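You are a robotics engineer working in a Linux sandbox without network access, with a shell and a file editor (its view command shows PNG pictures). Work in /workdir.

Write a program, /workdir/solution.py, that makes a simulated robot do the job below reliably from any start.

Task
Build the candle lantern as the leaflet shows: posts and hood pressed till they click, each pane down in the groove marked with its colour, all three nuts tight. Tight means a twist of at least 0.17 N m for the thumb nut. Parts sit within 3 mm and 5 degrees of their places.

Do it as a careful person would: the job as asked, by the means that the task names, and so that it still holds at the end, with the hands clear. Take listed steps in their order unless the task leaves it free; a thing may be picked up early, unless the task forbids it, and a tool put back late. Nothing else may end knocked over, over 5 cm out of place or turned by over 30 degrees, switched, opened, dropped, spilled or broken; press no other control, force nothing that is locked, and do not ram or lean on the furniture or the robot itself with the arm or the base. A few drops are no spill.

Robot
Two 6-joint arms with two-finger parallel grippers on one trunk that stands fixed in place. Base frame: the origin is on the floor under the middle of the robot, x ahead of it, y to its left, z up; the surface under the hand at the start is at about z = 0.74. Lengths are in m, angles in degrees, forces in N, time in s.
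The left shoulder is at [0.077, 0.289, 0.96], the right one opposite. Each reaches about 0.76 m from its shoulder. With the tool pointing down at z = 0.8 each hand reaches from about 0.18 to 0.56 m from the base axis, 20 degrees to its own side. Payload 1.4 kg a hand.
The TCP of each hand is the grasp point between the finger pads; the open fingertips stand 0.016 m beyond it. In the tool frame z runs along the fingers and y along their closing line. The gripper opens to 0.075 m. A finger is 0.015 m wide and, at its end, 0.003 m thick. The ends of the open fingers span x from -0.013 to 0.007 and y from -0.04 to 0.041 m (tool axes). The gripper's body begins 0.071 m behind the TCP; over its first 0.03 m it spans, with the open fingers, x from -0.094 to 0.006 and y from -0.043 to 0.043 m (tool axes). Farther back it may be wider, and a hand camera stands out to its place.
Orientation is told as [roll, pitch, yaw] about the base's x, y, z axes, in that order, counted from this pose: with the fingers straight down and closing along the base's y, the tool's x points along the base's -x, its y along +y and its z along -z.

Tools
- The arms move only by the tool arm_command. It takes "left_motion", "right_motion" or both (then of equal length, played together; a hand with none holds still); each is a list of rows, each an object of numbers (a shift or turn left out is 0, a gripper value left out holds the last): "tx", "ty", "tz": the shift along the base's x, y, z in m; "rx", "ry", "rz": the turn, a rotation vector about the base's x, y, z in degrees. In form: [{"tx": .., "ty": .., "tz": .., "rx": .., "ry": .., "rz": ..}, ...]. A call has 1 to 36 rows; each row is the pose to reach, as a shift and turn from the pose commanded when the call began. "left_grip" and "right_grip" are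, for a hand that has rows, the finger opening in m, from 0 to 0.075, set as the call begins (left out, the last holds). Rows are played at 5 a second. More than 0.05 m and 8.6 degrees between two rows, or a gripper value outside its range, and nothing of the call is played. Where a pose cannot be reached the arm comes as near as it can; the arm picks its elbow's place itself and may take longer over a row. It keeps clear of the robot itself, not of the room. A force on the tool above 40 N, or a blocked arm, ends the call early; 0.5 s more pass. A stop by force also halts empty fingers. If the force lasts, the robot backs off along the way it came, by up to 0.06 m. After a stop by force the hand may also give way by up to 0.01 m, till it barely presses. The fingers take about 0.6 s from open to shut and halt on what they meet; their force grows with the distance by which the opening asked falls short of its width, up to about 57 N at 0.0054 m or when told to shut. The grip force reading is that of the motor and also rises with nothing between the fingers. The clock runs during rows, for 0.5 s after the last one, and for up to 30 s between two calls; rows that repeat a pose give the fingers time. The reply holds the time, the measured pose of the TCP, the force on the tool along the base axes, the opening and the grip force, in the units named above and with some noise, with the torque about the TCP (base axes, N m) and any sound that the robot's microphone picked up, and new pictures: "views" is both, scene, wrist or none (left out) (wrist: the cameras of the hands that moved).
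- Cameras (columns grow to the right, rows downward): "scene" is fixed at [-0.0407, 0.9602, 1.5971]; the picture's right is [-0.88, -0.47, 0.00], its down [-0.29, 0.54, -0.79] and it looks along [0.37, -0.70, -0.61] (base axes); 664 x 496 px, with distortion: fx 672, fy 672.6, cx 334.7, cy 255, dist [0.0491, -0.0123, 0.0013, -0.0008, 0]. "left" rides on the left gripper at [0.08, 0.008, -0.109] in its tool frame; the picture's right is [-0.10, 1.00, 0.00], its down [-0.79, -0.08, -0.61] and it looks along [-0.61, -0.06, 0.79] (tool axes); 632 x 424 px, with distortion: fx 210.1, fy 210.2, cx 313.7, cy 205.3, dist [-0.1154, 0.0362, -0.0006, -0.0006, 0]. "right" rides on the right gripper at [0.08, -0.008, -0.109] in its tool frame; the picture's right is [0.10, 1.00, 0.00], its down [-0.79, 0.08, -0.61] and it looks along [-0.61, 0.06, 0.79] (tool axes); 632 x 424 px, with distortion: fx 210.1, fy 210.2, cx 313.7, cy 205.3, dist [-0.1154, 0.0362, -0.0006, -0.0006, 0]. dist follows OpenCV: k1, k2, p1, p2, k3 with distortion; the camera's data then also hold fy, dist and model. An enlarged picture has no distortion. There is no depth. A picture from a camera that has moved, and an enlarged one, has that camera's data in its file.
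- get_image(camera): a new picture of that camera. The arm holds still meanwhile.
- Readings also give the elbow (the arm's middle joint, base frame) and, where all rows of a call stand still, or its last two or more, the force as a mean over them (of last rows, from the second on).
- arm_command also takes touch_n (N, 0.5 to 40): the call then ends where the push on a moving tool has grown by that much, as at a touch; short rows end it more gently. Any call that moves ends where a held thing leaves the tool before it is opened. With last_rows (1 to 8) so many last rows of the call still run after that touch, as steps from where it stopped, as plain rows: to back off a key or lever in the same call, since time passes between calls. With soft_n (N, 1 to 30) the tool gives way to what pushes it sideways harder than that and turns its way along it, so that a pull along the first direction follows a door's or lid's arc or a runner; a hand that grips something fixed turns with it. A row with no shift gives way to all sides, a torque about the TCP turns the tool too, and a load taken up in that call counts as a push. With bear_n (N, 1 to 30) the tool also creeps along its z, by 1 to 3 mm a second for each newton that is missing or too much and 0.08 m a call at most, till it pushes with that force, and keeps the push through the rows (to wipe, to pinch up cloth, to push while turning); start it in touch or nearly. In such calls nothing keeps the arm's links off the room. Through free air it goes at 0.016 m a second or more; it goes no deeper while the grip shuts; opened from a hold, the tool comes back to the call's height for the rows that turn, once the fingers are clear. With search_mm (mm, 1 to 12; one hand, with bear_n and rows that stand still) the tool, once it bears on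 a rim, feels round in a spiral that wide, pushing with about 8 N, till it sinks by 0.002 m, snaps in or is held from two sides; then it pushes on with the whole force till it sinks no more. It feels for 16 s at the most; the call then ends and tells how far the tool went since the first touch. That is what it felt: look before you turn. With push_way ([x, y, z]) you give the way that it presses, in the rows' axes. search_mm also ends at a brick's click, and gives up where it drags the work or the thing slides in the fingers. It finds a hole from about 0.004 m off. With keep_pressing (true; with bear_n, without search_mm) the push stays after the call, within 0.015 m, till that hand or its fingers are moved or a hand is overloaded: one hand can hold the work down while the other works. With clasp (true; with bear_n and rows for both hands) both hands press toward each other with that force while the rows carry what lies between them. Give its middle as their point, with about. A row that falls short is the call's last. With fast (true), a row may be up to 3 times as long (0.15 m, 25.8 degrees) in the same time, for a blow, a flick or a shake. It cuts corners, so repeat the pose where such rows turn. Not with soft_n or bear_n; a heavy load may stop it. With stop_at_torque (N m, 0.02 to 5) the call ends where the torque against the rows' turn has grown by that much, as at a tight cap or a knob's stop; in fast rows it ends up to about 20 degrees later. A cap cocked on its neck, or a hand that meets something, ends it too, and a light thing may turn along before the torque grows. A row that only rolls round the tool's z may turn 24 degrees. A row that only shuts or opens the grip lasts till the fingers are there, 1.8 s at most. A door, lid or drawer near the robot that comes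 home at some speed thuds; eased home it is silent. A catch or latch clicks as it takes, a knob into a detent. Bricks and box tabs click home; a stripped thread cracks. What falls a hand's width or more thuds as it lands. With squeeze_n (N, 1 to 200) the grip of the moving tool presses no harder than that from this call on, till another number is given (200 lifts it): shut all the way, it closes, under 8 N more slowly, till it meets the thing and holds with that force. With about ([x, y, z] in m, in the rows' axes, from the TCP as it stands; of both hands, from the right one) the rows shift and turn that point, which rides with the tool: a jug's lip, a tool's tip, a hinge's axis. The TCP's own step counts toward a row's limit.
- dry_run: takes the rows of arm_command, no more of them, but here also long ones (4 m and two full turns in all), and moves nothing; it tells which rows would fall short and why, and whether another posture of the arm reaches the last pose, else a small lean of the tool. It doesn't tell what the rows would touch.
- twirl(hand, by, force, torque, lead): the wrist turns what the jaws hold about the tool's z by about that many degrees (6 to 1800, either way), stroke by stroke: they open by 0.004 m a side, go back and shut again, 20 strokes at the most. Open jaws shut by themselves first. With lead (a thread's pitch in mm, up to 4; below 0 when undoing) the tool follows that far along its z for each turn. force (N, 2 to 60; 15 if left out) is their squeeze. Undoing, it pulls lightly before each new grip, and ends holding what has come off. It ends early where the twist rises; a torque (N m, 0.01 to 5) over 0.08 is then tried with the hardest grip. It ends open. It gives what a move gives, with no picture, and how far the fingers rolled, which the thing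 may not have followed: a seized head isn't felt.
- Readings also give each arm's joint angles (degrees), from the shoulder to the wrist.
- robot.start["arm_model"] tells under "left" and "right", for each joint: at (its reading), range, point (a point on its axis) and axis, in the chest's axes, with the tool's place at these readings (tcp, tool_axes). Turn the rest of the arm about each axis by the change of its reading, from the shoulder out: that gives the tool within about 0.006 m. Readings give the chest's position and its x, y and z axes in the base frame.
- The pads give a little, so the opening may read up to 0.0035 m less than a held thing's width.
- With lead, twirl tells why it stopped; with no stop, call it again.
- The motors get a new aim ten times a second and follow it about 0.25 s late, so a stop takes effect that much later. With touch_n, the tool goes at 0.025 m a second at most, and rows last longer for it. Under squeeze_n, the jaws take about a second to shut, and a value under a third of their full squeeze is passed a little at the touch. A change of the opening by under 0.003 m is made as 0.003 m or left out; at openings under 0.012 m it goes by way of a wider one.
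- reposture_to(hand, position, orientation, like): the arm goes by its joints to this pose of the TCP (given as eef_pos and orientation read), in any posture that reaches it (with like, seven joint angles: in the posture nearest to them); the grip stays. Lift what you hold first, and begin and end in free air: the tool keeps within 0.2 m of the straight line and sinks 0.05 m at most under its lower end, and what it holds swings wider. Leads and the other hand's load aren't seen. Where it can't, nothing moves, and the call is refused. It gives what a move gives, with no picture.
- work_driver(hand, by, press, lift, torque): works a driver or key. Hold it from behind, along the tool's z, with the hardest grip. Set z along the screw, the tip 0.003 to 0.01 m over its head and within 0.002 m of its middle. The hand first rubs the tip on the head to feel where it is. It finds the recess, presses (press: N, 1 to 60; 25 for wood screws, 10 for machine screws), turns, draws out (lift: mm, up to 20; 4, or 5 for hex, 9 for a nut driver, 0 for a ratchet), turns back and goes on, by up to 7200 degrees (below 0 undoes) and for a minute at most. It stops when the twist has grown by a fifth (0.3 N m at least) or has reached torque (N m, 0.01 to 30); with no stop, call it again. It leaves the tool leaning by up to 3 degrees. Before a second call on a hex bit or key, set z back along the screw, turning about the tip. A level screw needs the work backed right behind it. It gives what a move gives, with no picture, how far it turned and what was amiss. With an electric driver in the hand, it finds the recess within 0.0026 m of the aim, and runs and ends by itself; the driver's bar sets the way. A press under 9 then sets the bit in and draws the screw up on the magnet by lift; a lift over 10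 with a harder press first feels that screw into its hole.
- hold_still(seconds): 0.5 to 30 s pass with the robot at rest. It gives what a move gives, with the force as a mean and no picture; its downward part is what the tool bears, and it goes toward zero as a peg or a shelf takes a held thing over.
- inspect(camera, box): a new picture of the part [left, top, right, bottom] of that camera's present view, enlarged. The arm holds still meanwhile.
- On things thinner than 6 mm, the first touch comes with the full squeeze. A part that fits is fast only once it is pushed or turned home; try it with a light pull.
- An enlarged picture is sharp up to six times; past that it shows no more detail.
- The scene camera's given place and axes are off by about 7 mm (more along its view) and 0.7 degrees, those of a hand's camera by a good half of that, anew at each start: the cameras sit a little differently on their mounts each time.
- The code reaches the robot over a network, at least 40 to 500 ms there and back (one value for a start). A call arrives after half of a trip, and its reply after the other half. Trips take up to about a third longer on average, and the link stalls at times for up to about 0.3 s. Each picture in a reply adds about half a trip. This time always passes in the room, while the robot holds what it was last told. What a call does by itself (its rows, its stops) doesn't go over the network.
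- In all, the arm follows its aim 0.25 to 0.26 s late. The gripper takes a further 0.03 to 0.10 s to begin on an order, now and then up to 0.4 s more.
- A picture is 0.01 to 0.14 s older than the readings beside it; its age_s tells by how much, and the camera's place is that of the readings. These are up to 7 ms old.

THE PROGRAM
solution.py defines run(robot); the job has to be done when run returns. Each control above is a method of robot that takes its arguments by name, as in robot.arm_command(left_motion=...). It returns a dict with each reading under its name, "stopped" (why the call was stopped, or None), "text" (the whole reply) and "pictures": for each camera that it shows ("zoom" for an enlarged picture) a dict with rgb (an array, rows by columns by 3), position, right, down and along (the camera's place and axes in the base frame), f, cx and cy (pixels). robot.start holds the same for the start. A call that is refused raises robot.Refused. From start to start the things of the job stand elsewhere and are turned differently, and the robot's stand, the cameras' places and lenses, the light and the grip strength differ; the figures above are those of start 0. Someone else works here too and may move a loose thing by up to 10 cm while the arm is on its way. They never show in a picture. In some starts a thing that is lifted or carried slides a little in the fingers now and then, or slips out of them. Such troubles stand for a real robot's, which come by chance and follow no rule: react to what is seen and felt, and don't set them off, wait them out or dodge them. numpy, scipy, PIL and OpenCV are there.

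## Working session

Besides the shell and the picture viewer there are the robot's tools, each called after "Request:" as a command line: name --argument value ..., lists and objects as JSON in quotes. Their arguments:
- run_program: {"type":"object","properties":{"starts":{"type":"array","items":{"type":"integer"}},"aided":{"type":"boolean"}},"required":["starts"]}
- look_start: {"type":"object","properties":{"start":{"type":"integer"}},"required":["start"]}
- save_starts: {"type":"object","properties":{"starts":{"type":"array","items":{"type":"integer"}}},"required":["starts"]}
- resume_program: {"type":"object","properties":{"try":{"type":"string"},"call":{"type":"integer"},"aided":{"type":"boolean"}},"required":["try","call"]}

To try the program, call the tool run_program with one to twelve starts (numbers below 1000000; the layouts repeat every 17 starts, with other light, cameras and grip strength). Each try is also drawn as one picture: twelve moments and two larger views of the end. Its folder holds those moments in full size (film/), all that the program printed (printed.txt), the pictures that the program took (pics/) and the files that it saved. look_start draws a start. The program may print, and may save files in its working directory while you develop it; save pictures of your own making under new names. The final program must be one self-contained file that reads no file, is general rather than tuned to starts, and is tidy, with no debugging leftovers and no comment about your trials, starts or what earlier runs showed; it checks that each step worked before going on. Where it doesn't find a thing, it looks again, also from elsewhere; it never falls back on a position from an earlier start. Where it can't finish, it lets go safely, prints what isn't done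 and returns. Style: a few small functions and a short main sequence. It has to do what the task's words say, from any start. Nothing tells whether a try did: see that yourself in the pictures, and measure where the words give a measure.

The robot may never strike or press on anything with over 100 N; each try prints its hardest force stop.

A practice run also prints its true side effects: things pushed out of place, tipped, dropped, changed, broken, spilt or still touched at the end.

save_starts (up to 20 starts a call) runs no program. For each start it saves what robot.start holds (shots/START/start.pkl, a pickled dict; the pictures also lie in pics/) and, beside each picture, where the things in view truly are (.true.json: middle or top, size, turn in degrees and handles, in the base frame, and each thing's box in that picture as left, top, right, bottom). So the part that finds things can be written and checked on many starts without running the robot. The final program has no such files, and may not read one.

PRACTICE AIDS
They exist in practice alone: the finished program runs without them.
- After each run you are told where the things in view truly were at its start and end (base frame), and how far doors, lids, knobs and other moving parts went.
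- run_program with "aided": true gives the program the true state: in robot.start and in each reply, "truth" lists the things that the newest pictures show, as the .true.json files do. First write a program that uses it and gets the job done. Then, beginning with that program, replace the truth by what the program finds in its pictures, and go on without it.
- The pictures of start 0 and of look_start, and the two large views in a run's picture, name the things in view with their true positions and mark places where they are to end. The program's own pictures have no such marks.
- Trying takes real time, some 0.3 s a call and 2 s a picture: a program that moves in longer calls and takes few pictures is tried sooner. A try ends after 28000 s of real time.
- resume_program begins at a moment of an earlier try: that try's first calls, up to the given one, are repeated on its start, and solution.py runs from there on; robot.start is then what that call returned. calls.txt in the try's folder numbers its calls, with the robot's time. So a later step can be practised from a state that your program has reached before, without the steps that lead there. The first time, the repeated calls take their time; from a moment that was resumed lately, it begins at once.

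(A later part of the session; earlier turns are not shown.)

```bash
cd /workdir && cat src/d_arm.py
```

```text
# ---------------------------------------------------------------- cameras and arms

LINKS = np.array([(0, 0, 0), (0.02, 0, 0), (0, 0, 0.264), (0.245, 0, 0.06), (0, 0, -0.074), (0, 0, 0)])
TOOL = pose((-0.044, 0, -0.1663), DOWN)
AXES = np.eye(3)[[2, 1, 1, 1, 0, 2]]
UPPER_ARM, FOREARM, STRAIGHT = 0.264, np.hypot(0.245, 0.06), -np.arctan2(0.245, 0.06)
LOWEST = np.array([-110, -50, STRAIGHT / DEGREE + 14, -172, -80, -112]) * DEGREE
HIGHEST = np.array([110, 110, 78, -8, 80, 112]) * DEGREE
MASSES = np.array([0, 1.47, 0.98, 0.47, 0.4, 0.65])
CENTRES = np.array([(0, 0, 0, 1), (0, 0, 0.13, 1), (0.12, 0, 0.055, 1), (0, 0, -0.055, 1), (0, 0, 0, 1),
                    (0, 0, -0.08, 1)])
STIFFNESS = np.array([80, 80, 80, 10, 10, 10])
WIDE = 0.075

# A joint's true angle differs from its reading by an offset, by sag and slack under its load, by
# play as the motor pulls and by a gain.  The shoulder and the camera sit a little off as well.
USUAL_ERRORS = np.r_[[0] * 6, 0, 0.0007, 0.0007, 0.005, 0.006, 0, [0] * 6,
                     -0.0028, -0.0007, -0.0002, -0.0003, -0.0008, -0.0007, [0] * 18]
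ERROR_SIZES = np.r_[[0.02] * 3, [0.05] * 3, 1e-6, 0.001, 0.0015, 0.005, 0.008, 1e-6,
                    [1e-6] * 3, 0.002, 0.002, 1e-6, [0.0005] * 6, [0.006] * 6,
                    [0.003] * 3, [0.006] * 3, 0.003, 0.003, 0.006, [0.007] * 3]

# A joint rests off its aim by an offset and by friction, each with a share that grows with its
# load, and by the weight of what is held.
USUAL_LAGS = np.r_[[0] * 6, [-0.02] * 6, np.array([0.2, 0.12, 0.28, 0.3, 0.25, 0.33]) * DEGREE, 0, 0.08, 0.05, 0.05, 0.08, 0, 0]
LAG_SIZES = np.r_[[0.002] * 6, [0.025] * 6, [0.0015] * 6, [0.025] * 6, 0]


def chain(shoulder, angles):
    """The places of the six joints and of the tool."""
    places = [shoulder]
    for link, axis, angle in zip(LINKS, AXES, angles):
        places.append(places[-1] @ pose(link, spin(axis * angle)))
    return np.array(places[1:] + [places[-1] @ TOOL])


def unchain(shoulder, tool):
    """The joint angles for a place of the tool; out of reach the elbow is straight."""
    wrist = inverse(shoulder) @ tool @ inverse(TOOL)
    x, y, z = wrist[:3, 3]
    swing = np.arctan2(y, x)
    axes = spin(-swing * UP) @ wrist[:3, :3]
    pitch = np.arctan2(axes[0, 2], axes[2, 2])
    out, up = np.hypot(x, y) - 0.02 + 0.074 * np.sin(pitch), z + 0.074 * np.cos(pitch)
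    bend = np.arccos(np.clip((out ** 2 + up ** 2 - UPPER_ARM ** 2 - FOREARM ** 2) / (2 * UPPER_ARM * FOREARM), -1, 1))
    lean = np.arctan2(out, up) - np.arctan2(FOREARM * np.sin(bend), UPPER_ARM + FOREARM * np.cos(bend))
    return np.array([swing, lean, bend + STRAIGHT, pitch - lean - bend - STRAIGHT,
                     -np.arcsin(np.clip(axes[1, 2], -1, 1)), np.arctan2(axes[1, 0], axes[1, 1])])


def joint_axes(places):
    return np.einsum('nij,nj->ni', places[:6, :3, :3], AXES)


def joint_loads(places):
    """The torques that the arm's weight puts on the joints."""
    moments = np.einsum('nij,nj->ni', places[:6, :2], CENTRES) * MASSES[:, None]
    levers = np.cumsum(moments[::-1], 0)[::-1] - np.cumsum(MASSES[::-1])[::-1, None] * places[:6, :2, 3]
    axes = joint_axes(places)
    return 9.81 * (levers[:, 0] * axes[:, 1] - levers[:, 1] * axes[:, 0])


def pointing(point, yaw, tilt):
    """The tool at a point, leaning from straight down by tilt toward the heading yaw."""
    return pose(point) @ turned(yaw) @ pose(axes=spin((0, -tilt * DEGREE, 0)) @ DOWN)


def camera_place(picture):
    left, _, right = np.linalg.svd(np.c_[picture['right'], picture['down'], picture['along']])
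    return pose(picture['position'], left @ right)


@functools.lru_cache(None)
def hand_shape(opening):
    """Tips (2), fingers (4), body, motor, camera and its strut as solids in the tool's axes."""
    levels = [(0.016, -0.005, 0.003), (-0.012, -0.031, 0.008), (-0.05, -0.069, 0.024), (-0.075, -0.1, 0.037)]
    shape = Shape()
    for pair, side in itertools.product(zip(levels, levels[1:]), (1, -1)):
        shape += solid([(x, side * (opening / 2 + y), z)
                        for z, back, thickness in pair for x in (0.007, back) for y in (0, thickness)])
    camera = block((-0.012, -0.019, -0.024), (0.012, 0.019, 0)).at(pose((0.08, 0, -0.109), spin((0, -0.66, 0))))
    return (shape + block((-0.096, -0.055, -0.105), (0.008, 0.055, -0.071))
            + block((-0.08, -0.036, -0.21), (-0.008, 0.036, -0.105))
            + camera + block((-0.02, -0.012, -0.137), (0.085, 0.012, -0.118)))


def finger_shape(opening):
    """The edges of the fingers as their own camera sees them."""
    outer = np.array([(0.0068, 0.0031, 0.014), (0.007, 0.0076, -0.012), (0.0071, 0.0226, -0.048)])
    inner = np.array([(-0.0055, 0, 0.014), (-0.0172, 0.0001, 0.0016), (-0.0549, 0.0027, -0.04)])
    end = np.array([(0.0065, 0.0002, 0.016), (0.0065, 0.002, 0.016)])
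    edges = sum((strokes(p[:-1], p[1:], 0.0015) for p in (outer, inner, end, end)), Shape()).edges
    edges[:, 0, 1] += opening / 2
    return Shape(np.r_[edges, edges * (1, -1, 1)])


class Camera:
    """The fixed camera, with what is known of how far it sits from its given place."""

    def __init__(self, robot, name):
        self.robot, self.name, self.lens = robot, name, robot.start['pictures'][name]
        self.mount = camera_place(self.lens)
        self.expect(np.zeros(6), np.array([0.005, 0.005, 0.01, 0.01, 0.01, 0.01]))

    def expect(self, usual, sizes):
        self.usual, self.sizes, self.errors, self.spread = usual, sizes, usual.copy(), np.diag(sizes)

    def given_place(self):
        return self.mount

    def posture(self, picture=None):
        return None

    def placed(self, posture):
        """The camera's true place, and how it moves with each of the errors."""
        place = nudge(self.mount, self.errors)
        return place, carry(place)

    def look(self, points, margin):
        """An enlarged picture of a point, or of several, with a margin around."""
        seen = apply(inverse(self.placed(self.posture())[0]), np.reshape(points, (-1, 1, 3)))
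        rays = (seen[..., :2] + margin * np.array([(1, 0), (-1, 0), (0, 1), (0, -1)])) / np.maximum(seen[..., 2:], 0.03)
        rays = rays.reshape(-1, 2)
        square = np.minimum((rays ** 2).sum(1, keepdims=True), 3)
        k1, k2 = self.lens['dist'][:2]
        pixels = rays * (1 + k1 * square + k2 * square ** 2) * self.lens['f'] + (self.lens['cx'], self.lens['cy'])
        size = np.array(self.lens['rgb'].shape[1::-1])
        low = np.clip(pixels.min(0), 0, size - 60)
        box = np.r_[low, np.clip(pixels.max(0), low + 60, size)].astype(int).tolist()
        return View(self.robot.inspect(camera=self.name, box=box)['pictures']['zoom'], self)


class Arm(Camera):
    """An arm and its camera.  Angles are as read; places are true ones."""

    def __init__(self, robot, name):
        super().__init__(robot, name)
        self.expect(USUAL_ERRORS, ERROR_SIZES)
        self.side = 1 if name == 'left' else -1
        self.shoulder = pose(np.add(robot.start['chest position'], (0.06, 0.3 * self.side, 0)).round(3))
        self.read(robot.start)
        self.mount = inverse(chain(self.shoulder, self.angles)[-1]) @ self.mount
        self.lags, self.lag_cover, self.children = USUAL_LAGS.copy(), np.diag(LAG_SIZES ** 2), []
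        self.take_over()

    def read(self, reply):
        self.reply = reply
        axes = Rotation.from_euler('xyz', reply[self.name + '_orientation'], degrees=True).as_matrix() @ DOWN
        self.angles = unchain(self.shoulder, pose(reply[self.name + '_eef_pos'], axes))
        self.opening = reply[self.name + '_grip_width']

    def take_over(self):
        """Command the pose that the arm stands in, so that the command is known."""
        self.aim, reply = self.angles, self.reply
        self.read(self.robot.reposture_to(hand=self.name, position=list(reply[self.name + '_eef_pos']),
                                          orientation=list(reply[self.name + '_orientation']),
                                          like=list(reply[self.name + '_joint angles'])))

    def causes(self, angles, lag=np.zeros(6)):
        loads = joint_loads(chain(self.shoulder, angles))
        return np.array([np.ones(6), loads, np.tanh(loads / 0.05), np.clip(lag / 0.004, -1, 1),
                         angles - (0, 0.5, 0, -1.2, 0, 0)])

    def slip(self, causes):
        return (self.errors[:30].reshape(5, 6) * causes).sum(0)

    def places(self, angles, lag=np.zeros(6)):
        return chain(nudge(self.shoulder, self.errors[30:36]), angles + self.slip(self.causes(angles, lag)))

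    @property
    def place(self):
        return self.places(*self.posture())[-1]

    def posture(self, picture=None):
        angles = unchain(self.shoulder, camera_place(picture) @ inverse(self.mount)) if picture else self.angles
        return angles, self.aim - angles

    def placed(self, posture):
        places = self.places(*posture)
        place, axes = places[-1] @ nudge(self.mount, self.errors[36:]), joint_axes(places)
        screws = np.c_[np.cross(places[:6, :3, 3], axes), axes].T
        return place, np.hstack([screws * cause for cause in self.causes(*posture)]
                                + [carry(self.shoulder), carry(place)])

    def solve(self, tool):
        """The angles that bring the tool to a place, or None."""
        true = angles = unchain(nudge(self.shoulder, self.errors[30:36]), tool)
        near_trunk = true[1] < 0 and -UPPER_ARM * np.sin(true[1]) * np.sin(true[0]) * self.side > 0.07
        if near_trunk or (true < LOWEST - 0.1).any() or (true > HIGHEST + 0.1).any():
            return None
        for _ in range(2):
            angles = true - self.slip(self.causes(angles))
        return angles if (angles > LOWEST).all() and (angles < HIGHEST).all() else None

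    def shape(self):
        return hand_shape(round(self.opening, 3)).at(self.place)

    def command(self, rows, **options):
        reply = self.robot.arm_command(**{self.name + '_motion': rows}, **options)
        self.read(reply)
        if reply['stopped'] or 'out of reach' in reply['text']:
            self.take_over()
            raise Trouble(reply['stopped'] or 'the arm falls short')
        return 'snap' in reply['text'] or 'click' in reply['text']

    def play(self, aims, opening=None):
        """Command these angles one after the other.  Returns whether a click was heard."""
        aims, tools = [self.aim, *aims], [chain(self.shoulder, a)[-1] for a in (self.aim, *aims)]
        k, clicked = 1, False
        while k < len(aims):
            change = gap(tools[k - 1], tools[k])
            if norm(change[:3]) < 0.045 and norm(change[3:]) < 8.4 * DEGREE:
                k += 1
            else:
                aims.insert(k, (aims[k - 1] + aims[k]) / 2)
                tools.insert(k, chain(self.shoulder, aims[k])[-1])
        for k in range(0, len(aims) - 1, 36):
            start, *rest = tools[k:k + 37]
            rows = [np.r_[t[:3, 3] - start[:3, 3], spin_vector(t @ inverse(start)) / DEGREE] for t in rest]
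            self.aim = aims[k + len(rest)]
            clicked |= self.command([dict(zip(('tx', 'ty', 'tz', 'rx', 'ry', 'rz'), r.tolist())) for r in rows],
                                    **({} if opening is None else {self.name + '_grip': min(opening, WIDE)}))
        return clicked

    def lag_terms(self, angles, lead):
        places = self.places(angles)
        loads = joint_loads(places) / STIFFNESS
        held = (places[-1] @ self.children[0].local if self.children else places[-1])[:3, 3]
        return np.c_[np.eye(6), np.diag(loads), np.diag(lead), np.diag(lead * abs(loads)), self.bearing(angles, held, UP)]

    def aiming(self, angles, lead=np.zeros(6)):
        """The aim that brings the arm to these angles, if each joint comes from below (1) or above (-1)."""
        return angles + self.lag_terms(angles, lead) @ self.lags

    def expect_weight(self, weight):
        self.lag_cover[-1], self.lag_cover[:, -1] = 0, 0
        self.lags[-1], self.lag_cover[-1, -1] = weight, (0.4 * weight) ** 2

    def leading(self, path):
        """Aims for a path of angles that lead each joint by its friction, and the last lead."""
        rest, last, aims = self.aiming(self.angles), self.angles, []
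        lead = np.clip((self.aim - rest) / np.maximum(self.aiming(last, np.ones(6)) - rest, 0.001), -1, 1)
        for angles in path:
            lead, last = np.clip(lead + (angles - last) / (0.12 * DEGREE), -1, 1), angles
            aims.append(self.aiming(angles, lead))
        return aims, lead

    def learn(self, lead):
        """Learn from where the arm has come to rest in free air."""
        places, terms = self.places(self.angles), self.lag_terms(self.angles, lead)
        axes = joint_axes(places)
        by_tool = np.linalg.inv(np.c_[np.cross(axes, places[-1, :3, 3] - places[:6, :3, 3]), axes].T)
        noise = by_tool @ doubt(0.0009, 0.0009, 0.2, 0.2) ** 2 @ by_tool.T + np.diag((0.02 - 0.018 * abs(lead)) ** 2)
        self.lag_cover[:6, :6] += np.eye(6) * 0.0003 ** 2
        surprise = self.aim - self.angles - terms @ self.lags
        firmness = np.linalg.inv(terms @ self.lag_cover @ terms.T + noise)
        gain = self.lag_cover @ terms.T @ firmness / max(1, surprise @ firmness @ surprise / 15)
        self.lags, self.lag_cover = self.lags + gain @ surprise, self.lag_cover - gain @ terms @ self.lag_cover

    def glide(self, path, opening=None, free=True):
        """Follow a path of angles and ease into its end."""
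        before = [self.angles, *path][-2]
        aims, lead = self.leading([*path[:-1], *(before + share * (path[-1] - before) for share in (0.6, 0.9, 1))])
        self.play(aims, opening)
        if free:
            self.learn(lead)
        say(f'    glide {self.name} miss',((path[-1]-self.angles)/DEGREE).round(2),'lead',lead.round(1),'mm',(1e3*(self.place-self.places(path[-1])[-1])[:3,3]).round(1),'w %.2f'%self.lags[-1])  #DEV

    def way(self, tools):
        path = [self.solve(tool) for tool in tools]
        if any(angles is None for angles in path):
            raise Trouble('out of reach')
        return path

    def move(self, tool, step=0.01, free=True):
        self.glide(self.way(line(self.place, tool, step)), free=free)

    def bearing(self, angles, point, force, twist=0.0):
        """How far the aim must lie beyond the angles to give a force at a point, and a twist to the left."""
        places = self.places(angles)
        axes = joint_axes(places)
        return (np.cross(axes, point - places[:6, :3, 3]) @ force + twist * axes[:, 2]) / STIFFNESS

    def relax(self):
        self.play([self.aiming(self.angles)])

    def grip(self, opening):
        self.command([{}], **{self.name + '_grip': min(opening, WIDE)})
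```

```bash
cd /workdir && cat src/e_cell.py src/f_survey.py
```

```text
# ---------------------------------------------------------------- the table and what is on it

class Thing:
    """A part or a rack.  It stands free, or goes along with a parent: a thing or an arm."""

    def __init__(self, kind, place, parent=None):
        self.kind, self.children, self.parent, self.orange, self.done = kind, [], None, None, False
        self.put(place, parent)

    def put(self, place, parent=None):
        if self.parent:
            self.parent.children.remove(self)
        if parent:
            parent.children.append(self)
        self.parent, self.local = parent, inverse(parent.place) @ place if parent else place

    @property
    def place(self):
        return self.parent.place @ self.local if self.parent else self.local

    @property
    def skin(self):
        return apply(self.place, self.whole().skin)

    @property
    def middle(self):
        skin = self.skin
        return (skin.min(0) + skin.max(0)) / 2

    def whole(self):
        """The thing's shape together with that of its children; glass hides nothing."""
        shape = sum((child.whole().at(child.local) for child in self.children), self.kind.shape)
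        return Shape(shape.edges, skin=shape.skin) if self.kind is PANE else shape

    def family(self):
        return [self, *self.children]


@dataclass
class Sighting:
    """A thing (or None, for the fingers) as a camera saw it."""
    camera: Camera
    posture: tuple
    thing: Thing
    seen: np.ndarray
    weight: np.ndarray

    def misfit(self):
        """The weighted misfit, and its slopes by the camera's errors and by the thing's place."""
        place, slopes = self.camera.placed(self.posture)
        target = self.thing.place if self.thing else self.camera.places(*self.posture)[-1]
        if not self.thing:
            slopes[:, :36] = 0
        return (self.weight @ gap(self.seen, inverse(place) @ target),
                -self.weight @ carry(inverse(target)) @ slopes, self.weight[:, (0, 1, 5)])


class Cell:
    """The robot and all that is known of the table."""

    def __init__(self, robot):
        self.scene, self.arms = Camera(robot, 'scene'), [Arm(robot, 'left'), Arm(robot, 'right')]
        self.things, self.sightings, self.edge, self.marks = [], [], None, {}

    def all(self, kind):
        return [thing for thing in self.things if thing.kind is kind]

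    @property
    def lantern(self):
        return self.all(BASE)[0]

    def other(self, arm):
        return self.arms[arm is self.arms[0]]

    def shapes(self, without=()):
        return [t.kind.shape.at(t.place) for t in self.things if t not in without]

    def hiders(self, without=()):
        return [body for shape in self.shapes([*without, *self.all(PANE)]) for body in shape.solids]

    def obstacles(self, without=()):
        return np.concatenate([shape.skin for shape in self.shapes(without)] + [np.zeros((1, 3))])

    def look(self, camera, points, margin):
        view = camera.look(points, margin)
        for arm in self.arms:
            view.hiders += arm.shape().solids[:7 if arm is camera else None]
        return view

    def fit(self, thing, views, spread):
        return fit(views, thing.whole(), thing.place, spread, self.hiders(thing.family()))

    def note(self, view, thing, found):
        """Keep a fit for the calibration."""
        cover = np.linalg.inv(found.firmness + np.eye(6)) + doubt(0.0003, 0.0003, 0.1, 0.1) ** 2
        self.sightings.append(Sighting(view.camera, view.posture, thing, inverse(view.place) @ found.place,
                                       np.linalg.cholesky(np.linalg.inv(cover)).T))

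    def calibrate(self):
        """Find the errors of cameras and arms, and the places of the things, that fit all sightings."""
        cameras = [self.scene, *self.arms]
        things = list(dict.fromkeys(s.thing for s in self.sightings if s.thing))
        ends = np.cumsum([0] + [len(c.errors) for c in cameras] + [3] * len(things))
        columns = {owner: slice(a, b) for owner, a, b in zip(cameras + things, ends, ends[1:])}
        sizes = np.concatenate([c.sizes for c in cameras] + [np.ones(3 * len(things))])
        for tolerance in (1e6, 1e3, 100, 30):
            firmness, pull = np.diag(sizes ** -2.0), np.zeros(len(sizes))
            for camera in cameras:
                pull[columns[camera]] = (camera.usual - camera.errors) / camera.sizes ** 2
            for sighting in self.sightings:
                misfit, by_camera, by_thing = sighting.misfit()
                slopes = np.zeros((6, len(sizes)))
                slopes[:, columns[sighting.camera]] = by_camera
                if sighting.thing:
                    slopes[:, columns[sighting.thing]] = by_thing
                trust = 1 / (1 + misfit @ misfit / tolerance)
                firmness += trust * slopes.T @ slopes
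                pull -= trust * slopes.T @ misfit
            step = np.linalg.solve(firmness, pull)
            for camera in cameras:
                own = columns[camera]
                camera.errors = camera.errors + step[own]
                camera.spread = np.linalg.cholesky(np.linalg.inv(firmness[own, own]))
            for thing in things:
                x, y, turn = step[columns[thing]]
                thing.put(nudge(thing.place, (x, y, 0, 0, 0, turn)))


def blur_of(view, place):
    """How far a thing may seem off in a view, for want of knowing the camera's place."""
    return joined(carry(inverse(place)) @ view.camera.placed(view.posture)[1] @ view.camera.spread,
                  doubt(0.0007, 0.0007, 0.15, 0.15))


# ---------------------------------------------------------------- moving without touching

# The room that each solid of the hand needs, and that it would like to have.
NEEDS = np.array([-0.001] * 2 + [0.001] * 4 + [0.004] * 4)
LIKES = np.array([0.003] * 2 + [0.008] * 4 + [0.018] * 4)


def crowding(places, opening, obstacles, margin=0.0, load=()):
    """How much the arm is crowded in a posture: 0 if it is free, infinite if it would touch."""
    tool, solids = places[-1], hand_shape(round(min(opening, WIDE), 3)).solids + list(load)
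    near = apply(inverse(tool), obstacles[norm(obstacles - tool[:3, 3]) < 0.25])
    rooms = []
    for body in solids:
        close = near[norm(near - body.middle) < body.radius + 0.03]
        distances = (close @ body.faces[:, :3].T + body.faces[:, 3]).max(1)
        rooms.append(distances.min(initial=(body.corners @ tool[2, :3]).min() + tool[2, 3] - TABLE))
    elbow, wrist = places[2:4, :3, 3]
    joints = [wrist, (2 * wrist + elbow) / 3, (wrist + 2 * elbow) / 3]
    rooms.append(min(min(norm(obstacles - joint).min(), joint[2] - TABLE) for joint in joints) - 0.05)
    needs, likes = (np.r_[limits, [limits[2]] * len(load), limits[-1]] for limits in (NEEDS, LIKES))
    if (rooms < needs).any():
        return np.inf
    return 2 * (np.maximum((likes + margin - rooms) / (likes + margin - needs), 0) ** 2).sum()


def strain(angles):
    """How awkward a posture is."""
    bend = (angles[2] - STRAIGHT) / DEGREE
    return 2 * (max(0, 45 - bend) / 33) ** 2 + (angles[4] / 1.1) ** 2 + 0.6 * (angles[5] / 1.9) ** 4


def ascent(arm, angles):
    """Postures from this one upward, drawn in where the arm must."""
    tool, path = arm.places(angles)[-1], [angles]
    inward = unit((arm.shoulder - tool)[:3, 3] * (1, 1, 0))
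    while tool[2, 3] < TABLE + 0.4:
        for step in (UP, unit(2 * UP + inward), unit(UP + inward), unit(UP + 2 * inward), inward):
            higher = arm.solve(pose(0.016 * step) @ tool)
            if higher is not None:
                break
        else:
            break
        tool = pose(0.016 * step) @ tool
        path.append(higher)
    return path


def joint_line(arm, start, end):
    change = gap(arm.places(start)[-1], arm.places(end)[-1])
    count = int(max(norm(change[:3]) / 0.03, norm(change[3:]) / (7 * DEGREE), abs(end - start).max() / 0.15)) + 1
    return np.linspace(start, end, count + 1)


def travel(cell, arm, angles, opening=None):
    """Go up, across and down to a posture, as high as it takes to clear everything."""
    obstacles = np.r_[cell.obstacles(arm.children), cell.other(arm).shape().skin[::3]]
    load = [body.at(thing.local) for thing in arm.children for body in thing.kind.shape.solids]
    width, routes = max(arm.opening, opening or 0), []
    up, down = ascent(arm, arm.angles), ascent(arm, angles)
    heights = [np.array([arm.places(a)[-1, 2, 3] for a in path[:-1]]) for path in (up, down)]

    def tightness(posture, margin):
        return min(crowding(arm.places(posture), width, obstacles, margin, load), 100)

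    upright_cost = functools.lru_cache(None)(lambda k, n: tightness((up, down)[k][n], 0))
    for height in np.arange(TABLE, TABLE + 0.43, 0.032):
        rise, fall = (int((h < height).sum()) for h in heights)
        across = joint_line(arm, up[rise], down[fall])
        tight = sum(tightness(posture, 0.014) for posture in np.linspace(across[0], across[-1], 2 * len(across)))
        passed = sum(upright_cost(k, n) for k, count in enumerate((rise, fall)) for n in range(2, count))
        routes.append((tight + passed + 0.03 * (rise + fall), [*up[1:rise + 1], *across, across[-1], *down[fall::-1]]))
        if tight < 0.2:
            break
    cost, path = min(routes, key=lambda route: route[0])
    say(f'travel {arm.name} cost {cost:.2f} rows {len(path)} of {len(routes)}')  #DEV
    if cost >= 100:
        raise Trouble('no free way')
    arm.glide(path, opening)


def park(cell, arm):
    angles = np.array([42 * arm.side, 2, 6, -14, 0, -7 * arm.side]) * DEGREE
    if abs(arm.angles - angles).max() > 0.1:
        travel(cell, arm, angles)


def go_alone(cell, arm, angles, opening=None):
    """Travel with the other arm out of the way."""
    park(cell, cell.other(arm))
    travel(cell, arm, angles, opening)


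def gazing(point, distance, yaw, tilt, lean, roll=0):
    """The tool's place for its camera to see a point, lean degrees off the fingers' direction."""
    axes = (pointing((0, 0, 0), yaw, tilt) @ turned(roll))[:3, :3]
    return pose(point - axes @ (distance * np.array([-np.sin(lean * DEGREE), 0, np.cos(lean * DEGREE)])
                                + (0.08, 0, -0.109)), axes)


def bearing_to(arm, point):
    return heading(point[:2] - arm.shoulder[:2, 3])


def aloft(arm, tool):
    """The angles for a place of the tool that is well above all on the table, or None."""
    lowest = min(tool[2, 3], (tool @ arm.mount)[2, 3])
    return arm.solve(tool) if lowest > TABLE + 0.21 and tool[0, 3] > 0.2 and tool[1, 3] * arm.side > -0.12 else None


# ---------------------------------------------------------------- finding things

LANDMARKS = (BASE, ROOF, FRAME, POST_RACK, PANE_RACK)
LOOSE = (CUP, HOOD, NUT, NUT, NUT, CANDLE)
SEEN, SURE = 0.3, 0.42


def table_spots(point, radius, step):
    x, y = np.mgrid[0.24:0.84:step, -0.6:0.6:step]
    spots = np.c_[x.ravel(), y.ravel(), np.full(x.size, TABLE)]
    return spots[norm((spots - point)[:, :2]) < radius]


def clearance(points, obstacles):
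    """How far each point lies from the nearest obstacle, seen from above."""
    return cKDTree(obstacles[:, :2]).query(points[:, :2])[0]


def new_thing(kind, place):
    thing = Thing(kind, place)
    for part, local in RACKED.get(kind, ()):
        Thing(part, place @ local, thing)
    return thing


def upright(place):
    return standing(place[:3, 3], heading(place[:3, 0]))


def candidates(cell, views, thing, point=0, radius=2):
    """Fits of a thing that may stand at any free spot near a point, the best first."""
    kind, shape, hiders = thing.kind, thing.whole(), cell.hiders(thing.family())
    spots = table_spots(point, radius, 0.008 if kind in LANDMARKS else 0.004)
    obstacles = cell.obstacles(thing.family())
    spots = spots[clearance(spots, obstacles[obstacles[:, 2] < TABLE + 0.06]) > 0.01]
    starts = [turned(a) for a in range(0, kind.period, 12)] or [pose()]
    fits = [fit(views, shape, guess, joined(doubt(0.005, 0.002, 0.3, 7), 0.3 * blur_of(views[0], guess)), hiders)
            for guess in scan(views, shape, kind.hue, starts, spots, hiders)]
    return sorted(fits, key=lambda found: -found.quality)


def scene_views(cell):
    for arm in cell.arms:
        park(cell, arm)
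    return [cell.look(cell.scene, np.array([0.53, y, TABLE]), 0.3) for y in (0.3, 0, -0.3)]


def hand_views(cell):
    """Wide pictures of the table from the hands, one place after the other."""
    for x, y, tilt in ((0.48, 0.3, 10), (0.7, 0.35, 35), (0.42, 0.1, 5), (0.64, 0.08, 30)):
        for arm in cell.arms:
            point = np.array([x, y * arm.side, TABLE])
            yield view_from_above(cell, arm, point, 0.24, tilt)


def view_from_above(cell, arm, point, radius, tilt=10):
    for tilt, distance in itertools.product(range(tilt, 70, 5), (0.42, 0.47, 0.37)):
        angles = aloft(arm, gazing(point, distance, bearing_to(arm, point), tilt, 12))
        if angles is not None and strain(angles) < 2:
            (travel if abs(point[1]) > 0.25 else go_alone)(cell, arm, angles)
            break
    return cell.look(arm, point, radius)


def find_landmarks(cell):
    missing = list(LANDMARKS)
    for views in itertools.chain([scene_views(cell)], ([view] for view in hand_views(cell))):
        things = [new_thing(kind, pose()) for kind in missing]
        finds = [(found, thing) for thing in things for found in candidates(cell, views, thing)]
        for found, thing in sorted(finds, key=lambda find: 0.1 * (find[1].kind is FRAME) - find[0].quality):
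            free = clearance(apply(found.place, thing.kind.shape.skin), cell.obstacles()).min() > 0.003
            if found.quality > SURE and thing.kind in missing and free:
                thing.put(upright(found.place))
                cell.things += thing.family()
                missing.remove(thing.kind)
        if not missing:
            return
    raise Trouble('not found: ' + ', '.join(kind.name for kind in missing))


def note_scene(cell):
    """Let the fixed camera see the large things."""
    for thing in cell.things:
        if thing.kind in (BASE, ROOF, FRAME, POST_RACK):
            view = cell.look(cell.scene, thing.skin, 0.03)
            found = cell.fit(thing, [view], joined(blur_of(view, thing.place), doubt(0.004, 0.001, 0.1, 1.5)))
            if found.quality > SURE:
                cell.note(view, thing, found)
                cell.calibrate()


def calibrate_arm(cell, arm, random):
    """Look at the fingers and at the large things, each time from where there is most to learn."""
    marks = cell.all(BASE) + [t for t in cell.things if t.kind in (ROOF, FRAME, POST_RACK) and t.place[1, 3] * arm.side > 0]
    choices = []
    for thing, point in [(t, t.middle) for t in marks] * 150:
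        sample = random.uniform((0.22, -80, 0, 5, -35), (0.36, 80, 55, 22, 35))
        angles = aloft(arm, gazing(point, sample[0], bearing_to(arm, point) + sample[1], *sample[2:]))
        if angles is not None and strain(angles) < 2:
            slopes = carry(inverse(thing.place)) @ arm.placed((angles, np.zeros(6)))[1]
            choices.append((thing, angles, np.linalg.solve(doubt(0.0005, 0.0005, 0.15, 0.15), slopes)))

    def worth(choice):
        thing, angles, slopes = choice
        news, known = slopes @ arm.spread, sum(s.thing is thing and s.camera is arm for s in cell.sightings)
        return (np.linalg.slogdet(np.eye(6) + news @ news.T)[1] - 0.5 * abs(angles - arm.angles).max()
                - known * (0.5 if thing.kind is BASE else 1.5))

    for count in range(22):
        done = [s for s in cell.sightings if s.camera is arm]
        if len(done) >= 15:
            return
        choice = max((c for c in choices if count > 2 or c[0].kind is BASE), key=worth)
        choices = [c for c in choices if c is not choice]
        thing, angles, _ = choice
        travel(cell, arm, angles, WIDE)
        if sum(s.thing is None for s in done) < 2:
            view = arm.look(arm.place[:3, 3], 0.045)
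            tool = arm.places(*view.posture)[-1]
            found = fit([view], finger_shape(arm.opening), tool, doubt(0.004, 0.005, 0.4, 0.4))
            if found.quality > SEEN:
                cell.note(view, None, found)
        view = cell.look(arm, thing.skin, 0.04 if count < 2 else 0.015)
        found = cell.fit(thing, [view], joined(blur_of(view, thing.place), doubt(0.004, 0.001, 0.1, 1.5)))
        if found.quality > SEEN:
            cell.note(view, thing, found)
            cell.calibrate()
    raise Trouble(f'the {arm.name} camera does not make out the parts')


def close_views(cell, thing):
    """Pictures of a thing from near by, the most promising first."""
    point, choices = thing.middle, []
    hiders, skin = cell.hiders(thing.family()), apply(thing.place, thing.kind.shape.skin[::7])
    for arm, yaw, tilt, distance in itertools.product(cell.arms, (0, -35, 35), (5, 20, 35, 50), (0.27, 0.33, 0.4)):
        tool = gazing(point, distance, bearing_to(arm, point) + yaw, tilt, 12)
        angles = None if arm.children else aloft(arm, tool)
        if angles is not None:
            blocked = hidden(skin, (tool @ arm.mount)[:3, 3], hiders).mean()
            choices.append((5 * blocked + 10 * distance + 0.3 * strain(angles) - point[1] * arm.side, arm, angles))
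    for _, arm, angles in sorted(choices, key=lambda choice: choice[0])[:12:3]:
        go_alone(cell, arm, angles, WIDE)
        yield cell.look(arm, thing.skin, 0.03)


def settle(cell, thing, changes):
    """Tell a thing's place from those that these changes give, which look nearly the same."""
    shape, hiders, scores = thing.whole(), cell.hiders(thing.family()), np.zeros(len(changes))
    for view in close_views(cell, thing):
        found = cell.fit(thing, [view], joined(blur_of(view, thing.place), doubt(0.008, 0.001, 0.1, 2)))
        if found.quality > SEEN:
            thing.put(upright(found.place))
            scores += [Outline(view, shape, p, hiders).measure(p, 1)[2].mean() for p in found.place @ changes]
        say('settle',scores)  #DEV
        if np.ptp(np.sort(scores)[-2:]) > 0.015:
            return thing.put(thing.place @ changes[scores.argmax()])
    raise Trouble(f'it is unclear how the {thing.kind.name} stands')


def redness(view, points, hiders):
    """Above 0 where most of the points that show are orange, below 0 where they are teal."""
    points = points[view.shows(view.project(points)) & ~hidden(points, view.place[:3, 3], hiders + view.hiders)]
    red, green = (view.gather(view.light.transpose(2, 0, 1), k, points) for k in (0, 1))
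    return np.clip(3 * (red - green) / (red + green + 1e-3) - 0.3, -0.7, 0.7).sum() / (len(points) + 3)


def read_colours(cell, thing, patches):
    """Whether each patch (its points, and the solids that spoil its look) is orange."""
    votes = np.zeros(len(patches))
    for view in close_views(cell, thing):
        found = cell.fit(thing, [view], joined(blur_of(view, thing.place), doubt(0.002, 0.001, 0.1, 1)))
        shift, eye = found.place @ inverse(thing.place), view.place[:3, 3]
        for k, (points, others) in enumerate(patches):
            points = apply(shift, points)
            votes[k] += redness(view, points[~hidden(2 * points - eye, eye, others)], cell.hiders(thing.family()))
        say('votes',votes)  #DEV
        if abs(votes).min() > 0.3:
            return votes > 0
    raise Trouble(f'the colours on the {thing.kind.name} are unclear')


def sort_colours(cell):
    base, (rack,), panes = cell.lantern, cell.all(PANE_RACK), cell.all(PANE)
    mark = np.r_[oblong(0.002, 0.012, 0.016), oblong(0.002, 0.007, 0.016), oblong(0.002, 0.002, 0.016)]
    marks = read_colours(cell, base, [(apply(base.place @ corner(a, MARK_RADIUS, 0), mark), []) for a in SIDES])
    cell.marks = dict(zip(SIDES, marks))
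    face = np.array([(0, y, z) for y in np.linspace(-0.023, 0.023, 9) for z in np.linspace(0.04, 0.122, 14)])
    patches = [(apply(pane.place, face), [PANE.shape.solids[0].at(p.place) for p in panes if p is not pane])
               for pane in panes]
    for pane, orange in zip(panes, read_colours(cell, rack, patches)):
        pane.orange = orange
    if sum(marks) != sum(pane.orange for pane in panes):
        raise Trouble('the panes do not match the marks')


def find_edge(cell, views):
    """The table's front edge is where its bright top begins."""
    x, y = np.mgrid[0.15:0.45:0.002, -0.4:0.4:0.02]
    points, rises = np.stack([x, y, np.full(x.shape, TABLE)], -1), 0
    for view in views:
        light = view.gather(view.light.transpose(2, 0, 1), 1, points)
        rise = (light[4:] - light[:-4]) / (light[4:] + light[:-4] + 0.02)
        rises += np.where(np.minimum(light[4:], light[:-4]) > 0, np.clip(rise, -0.5, 0.5), 0).sum(1)
    cell.edge = x[2 + rises.argmax(), 0]


def find_loose(cell):
    missing, views, more = list(LOOSE), scene_views(cell), hand_views(cell)
    for count in (4, 2, 2):
        views += itertools.islice(more, count)
        for kind in dict.fromkeys(missing):
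            for found in candidates(cell, views, Thing(kind, pose())):
                free = clearance(apply(found.place, kind.shape.skin), cell.obstacles()).min() > 0.001
                if kind in missing and free and found.quality > SURE:
                    cell.things.append(Thing(kind, upright(found.place)))
                    missing.remove(kind)
        if not missing:
            return find_edge(cell, views)
    raise Trouble('not found: ' + ', '.join(kind.name for kind in missing))


def survey(cell):
    random = np.random.default_rng(0)
    find_landmarks(cell)
    note_scene(cell)
    for arm in cell.arms:
        calibrate_arm(cell, arm, random)
        park(cell, arm)
    for kind in (BASE, ROOF):
        settle(cell, *cell.all(kind), [pose(), turned(60)])
    settle(cell, *cell.all(PANE_RACK), [pose((k * PITCH, 0, 0)) for k in (-1, 0, 1)])
    settle(cell, *cell.all(POST_RACK), [pose((0, k * PITCH, 0)) @ turned(a) for k in (-1, 0, 1) for a in (0, 180)])
    find_loose(cell)
```

```bash
cd /workdir && cat src/g_plan.py src/h_skills.py
```

```text
# ---------------------------------------------------------------- choosing arms, grips and places

TILTS = (10, 18, 26, 34, 42, 49, 54, 60, 65)
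HOVER = 0.01


@dataclass
class Plan:
    """An arm, the tool's place in the part's axes, and the part's places at the start and the end."""
    cost: float
    tilt: float = 90
    arm: Arm = None
    hold: np.ndarray = None
    start: np.ndarray = None
    end: np.ndarray = None


def holding(grip, yaw, tilt):
    """The tool's place in a part's axes: the pads' middle line at the point, their lowest corner at the floor."""
    past = (grip.point[2] - grip.floor - 0.007 * np.sin(tilt * DEGREE)) / np.cos(tilt * DEGREE)
    tool = pointing(grip.point, yaw, tilt) @ pose((0, 0, max(past, 0.004) - 0.016))
    return raised(tool, grip.floor - apply(tool, np.array([0.007, 0, 0.016]))[2])


def holds(kind):
    return [(tilt, holding(kind.grip, yaw, tilt)) for tilt in TILTS for yaw in kind.grip.yaws]


def easiest(arm, places, hold, rise, opening, obstacles):
    """The cost of the place where the hand gets best at a part and can rise with it, and that place."""
    options, best = [], (np.inf, None)
    for place in places:
        high = arm.solve(raised(place @ hold, rise))
        low = high if high is None else arm.solve(place @ hold)
        if low is not None:
            options.append(((strain(high) + strain(low)) / 2, place, (low, (low + high) / 2, high)))
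    for cost, place, postures in sorted(options, key=lambda option: option[0]):
        for posture in postures:
            if cost < best[0]:
                cost += crowding(arm.places(posture), opening, obstacles)
        if cost < best[0]:
            best = cost, place
    return best


def plan(cell, thing, end, rise):
    """The best way to bring a thing to an end, coming down there by rise."""
    kind, best = thing.kind, Plan(np.inf)
    starts, ends = thing.place @ kind.turns(), end @ kind.turns()
    here, there = cell.obstacles(), cell.obstacles([thing])
    for (tilt, hold), arm in itertools.product(holds(kind), cell.arms):
        cost = (tilt / 40) ** 2
        if cost < best.cost:
            taking, start = easiest(arm, starts, hold, 0.035, kind.grip.width + 0.02, here)
            if cost + taking < best.cost:
                putting, end = easiest(arm, ends, hold, rise, kind.grip.width + 0.012, there)
                if cost + taking + putting < best.cost:
                    best = Plan(cost + taking + putting, tilt, arm, hold, start, end)
    return best


def free_spots(cell, thing, kept_free=np.zeros((0, 3))):
    """Places on the table with room around them, those in easy reach first."""
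    spots = table_spots(0, 2, 0.02)
    spots = spots[(spots[:, 0] > cell.edge + 0.035) & (spots[:, 0] < 0.62) & (abs(spots[:, 1]) < 0.48)]
    room = clearance(spots, np.r_[cell.obstacles([thing]), kept_free]) - np.ptp(thing.skin[:, :2], axis=0).max() / 2
    reach = np.min([norm((spots - arm.shoulder[:3, 3])[:, :2]) for arm in cell.arms], 0)
    costs = abs(reach - 0.37) + 2 * np.maximum(0.05 - room, 0) + 0.15 * norm(spots - thing.middle)
    costs[room < 0.015] = np.inf
    while costs.min() < np.inf:
        spot = spots[costs.argmin()]
        costs[norm(spots - spot) < 0.05] = np.inf
        yield standing(spot, heading(thing.place[:3, 0]))


def station(cell):
    """Where to build: near the edge between the racks, turned so that the arms reach all the sides."""
    base, choices = cell.lantern, []
    fixed = np.concatenate([t.skin for t in cell.things if t.kind in LANDMARKS and t is not base])
    for x, y in itertools.product(max(cell.edge + 0.08, 0.39) + np.arange(3) * 0.01, np.arange(-0.06, 0.16, 0.005)):
        place = standing((x, y), bearing_to(cell.arms[0], np.array([x, y])) + 72)
        room = clearance(footprint(place), fixed).min()
        choices.append((abs(y - 0.04) + 3 * x + 4 * max(0.022 - room, 0) + (room < 0.004), place))
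    return min(choices, key=lambda choice: choice[0])[1]


def footprint(place):
    return np.concatenate([polygon(48, radius, 0) for radius in (0.092, 0.07, 0.045, 0.02)]) + place[:3, 3]


def viewpoint(cell, thing, way, rise):
    """The posture in which the free hand best watches a thing go to the end of its way."""
    watcher, hand = cell.other(way.arm), hand_shape(round(thing.kind.grip.width, 3))
    hands = [hand.at(raised(way.end @ way.hold, height)) for height in (0, rise, rise + 0.04)]
    obstacles = np.concatenate([cell.obstacles([thing])] + [shape.skin[::3] for shape in hands])
    sights = [apply(raised(way.end, height), thing.kind.shape.skin[::9]) for height in (0, rise)]
    point, hiders = (sights[1].mean(0) + cell.lantern.middle) / 2, cell.hiders([thing])
    own_line = unit((way.end @ way.hold @ way.arm.mount - way.end)[:2, 3])
    choices = []
    for yaw, tilt, distance in itertools.product((0, -25, 25, -50, 50), (20, 35, 50), (0.28, 0.33, 0.38)):
        choices.append(aloft(watcher, gazing(point, distance, bearing_to(watcher, point) + yaw, tilt, 18)))

    def cost(angles):
        places = watcher.places(angles)
        eye = (places[-1] @ watcher.mount)[:3, 3]
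        blocked = sum(hidden(points, eye, hiders + shape.solids).mean() for points, shape in zip(sights, hands))
        return (0.5 * strain(angles) + 2 * blocked + 2 * (own_line @ unit((eye - way.end[:3, 3])[:2])) ** 2
                + 5 * norm(eye - point) + 3 * crowding(places, WIDE, obstacles, 0.06)
                + 0.3 * abs(angles - watcher.angles).max())

    return min((angles for angles in choices if angles is not None), key=cost)


# ---------------------------------------------------------------- taking and putting

def rise_by(arm, height):
    arm.glide(ascent(arm, arm.angles)[:2 + int(height / 0.016)])


def press(arm, point, force):
    """Bear down at a point, without leaning the hand.  Returns whether a click was heard."""
    rest = arm.aiming(arm.angles)
    beyond = arm.bearing(arm.angles, point, -force * UP)
    return arm.play([*np.linspace(arm.aim, rest + beyond, 3 + int(force / 4))[1:], rest + beyond])


def grasp(cell, thing, way):
    """Look at a thing from above, go down to it and shut the fingers on it."""
    arm, grip = way.arm, thing.kind.grip
    thing.put(way.start, thing.parent)
    go_alone(cell, arm, ascent(arm, *arm.way([thing.place @ way.hold]))[:5][-1], grip.width + 0.02)
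    view = cell.look(arm, thing.skin, 0.012)
    lean = 1.2 if thing.parent else 0.2
    found = cell.fit(thing, [view], joined(blur_of(view, thing.place), doubt(0.003, 0.0005, lean, 1.5)))
    if found.quality < SEEN:
        raise Trouble(f'the {thing.kind.name} is not where it was')
    thing.put(found.place, thing.parent)
    tool = thing.place @ way.hold
    arm.glide(ascent(arm, *arm.way([tool]))[3:0:-1])
    for _ in range(3):
        arm.move(tool)
        if norm(gap(arm.place, tool)[:3]) < 0.0013:
            break
    arm.grip(0)
    say('grasped', thing.kind.name, arm.opening)  #DEV
    if not -0.005 < arm.opening - grip.width < 0.003:
        raise Trouble(f'the fingers missed the {thing.kind.name}')
    arm.relax()
    offset = apply(inverse(arm.place), tool[:3, 3]) * (1, 0, 1)
    thing.put(arm.place @ pose(offset) @ inverse(way.hold), arm)


def take(cell, thing, way):
    grasp(cell, thing, way)
    way.arm.expect_weight(thing.kind.weight)
    way.arm.move(raised(way.arm.place, 0.034), 0.006)


def release(thing, parent=None):
    arm = thing.parent
    arm.expect_weight(0)
    arm.relax()
    thing.put(thing.place, parent)
    arm.grip(thing.kind.grip.width + 0.012)


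def see_held(cell, thing):
    """Find how a thing sits in the hand: it can slide and turn between the pads."""
    if thing.kind is BASE:
        spread = carry(pose(thing.kind.grip.point)) @ doubt(0.002, 0.002, 4, 8)
    else:
        spread = carry(inverse(thing.local)) @ np.diag([0.003, 0.0007, 0.003, 0.01, 0.04, 0.01])
    found = cell.fit(thing, [cell.look(thing.parent, thing.skin, 0.015)], spread)
    if found.quality < SEEN:
        raise Trouble(f'the {thing.kind.name} has slipped')
    thing.put(found.place, thing.parent)


def set_down(cell, thing, place):
    """Put a held thing on the table."""
    arm = thing.parent
    see_held(cell, thing)
    travel(cell, arm, *arm.way([raised(place, 0.025) @ inverse(thing.local)]))
    see_held(cell, thing)
    arm.move(raised(place, 0.007) @ inverse(thing.local))
    arm.expect_weight(0)
    arm.move(raised(place, -0.002) @ inverse(thing.local), 0.003, False)
    release(thing)
    thing.put(upright(thing.place))
    rise_by(arm, 0.05)


# ---------------------------------------------------------------- fitting parts to the lantern

def register(cell, view):
    """Correct the place of a view's camera by the lantern in it.  Returns whether the lantern shows."""
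    lantern = cell.lantern
    spread = joined(blur_of(view, lantern.place), doubt(0.002, 0.0005, 0.1, 1))
    found = cell.fit(lantern, [view], spread)
    view.place = lantern.place @ inverse(found.place) @ view.place
    cover = np.linalg.inv(found.firmness + np.linalg.inv(spread @ spread.T))
    view.blur = carry(lantern.place) @ joined(np.linalg.cholesky(cover), doubt(0.0001, 0.0001, 0.02, 0.02))
    return found.quality > SEEN


def measure(cell, thing):
    """Find a thing's place at the lantern, with the cameras of both hands."""
    points = np.r_[cell.lantern.skin[::5], thing.skin[::5]]
    views = [view for view in (cell.look(arm, points, 0.006) for arm in cell.arms) if register(cell, view)]
    if not views:
        raise Trouble('the lantern is not where it was')
    found = cell.fit(thing, views, doubt(0.003, 0.003, 2, 2))
    if found.quality < SEEN:
        raise Trouble(f'the {thing.kind.name} is not where it should be')
    thing.put(found.place, thing.parent)


def off_seat(cell, thing, seat):
    """How far a thing is from its seat: sideways, in height, and in degrees."""
    miss = gap(cell.lantern.place @ seat, thing.place)
    say('    off', (miss[:3] * 1e3).round(1), (miss[3:] / DEGREE).round(1))  #DEV
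    return norm(miss[:2]), miss[2], norm(miss[3:6 if thing.kind.period else 5]) / DEGREE


def lower_to(cell, thing, seat, height, step=0.006, free=True):
    thing.parent.move(raised(cell.lantern.place @ seat, height) @ inverse(thing.local), step, free)


def enter(cell, thing, seat, mouth):
    """Line a held thing up above a mouth and lower it in; where it stands on the rim, try again."""
    for attempt in range(4):
        for height in (0.008, 0.004, 0.006, 0.003, 0.003):
            lower_to(cell, thing, seat, mouth + height)
            measure(cell, thing)
            aside, _, degrees = off_seat(cell, thing, seat)
            if aside < 0.0011 and degrees < 1.2 and height < 0.007:
                break
        lower_to(cell, thing, seat, max(mouth - 0.007, -0.002), 0.003, False)
        if off_seat(cell, thing, seat)[1] < mouth - 0.003:
            return
        measure(cell, thing); off_seat(cell, thing, seat)  #DEV
        if attempt == 1: return  #DEV
    raise Trouble(f'the {thing.kind.name} does not go in')


def push_home(cell, thing, seat):
    arm = thing.parent
    lower_to(cell, thing, seat, -0.002, 0.008, False)
    off_seat(cell, thing, seat)  #DEV
    point = apply(thing.place, np.array(thing.kind.grip.point))
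    if not thing.kind.clicks:
        press(arm, point, 5)
    elif not any(press(arm, point, force) for force in (11, 14, 17, 20, 24, 29)):
        raise Trouble(f'the {thing.kind.name} does not click')
    off_seat(cell, thing, seat)  #DEV


def insert(cell, thing, way):
    """Take a thing and lower it into the seat at the end of its way."""
    kind, arm, seat = thing.kind, way.arm, inverse(cell.lantern.place) @ way.end
    rise = kind.mouths[0] + HOVER
    take(cell, thing, way)
    travel(cell, arm, *arm.way([raised(way.end, rise) @ inverse(thing.local)]))
    travel(cell, cell.other(arm), viewpoint(cell, thing, way, rise), WIDE)
    measure(cell, thing)
    off_seat(cell, thing, seat)  #DEV
    for mouth in kind.mouths:
        enter(cell, thing, seat, mouth)
    push_home(cell, thing, seat)
    release(thing)
    rise_by(arm, 0.03)
    measure(cell, thing)
    aside, height, degrees = off_seat(cell, thing, seat)
    say('SEATED', kind.name, (inverse(cell.lantern.place) @ thing.place)[:3, 3])  #DEV
    thing.put(cell.lantern.place @ seat, cell.lantern)
```

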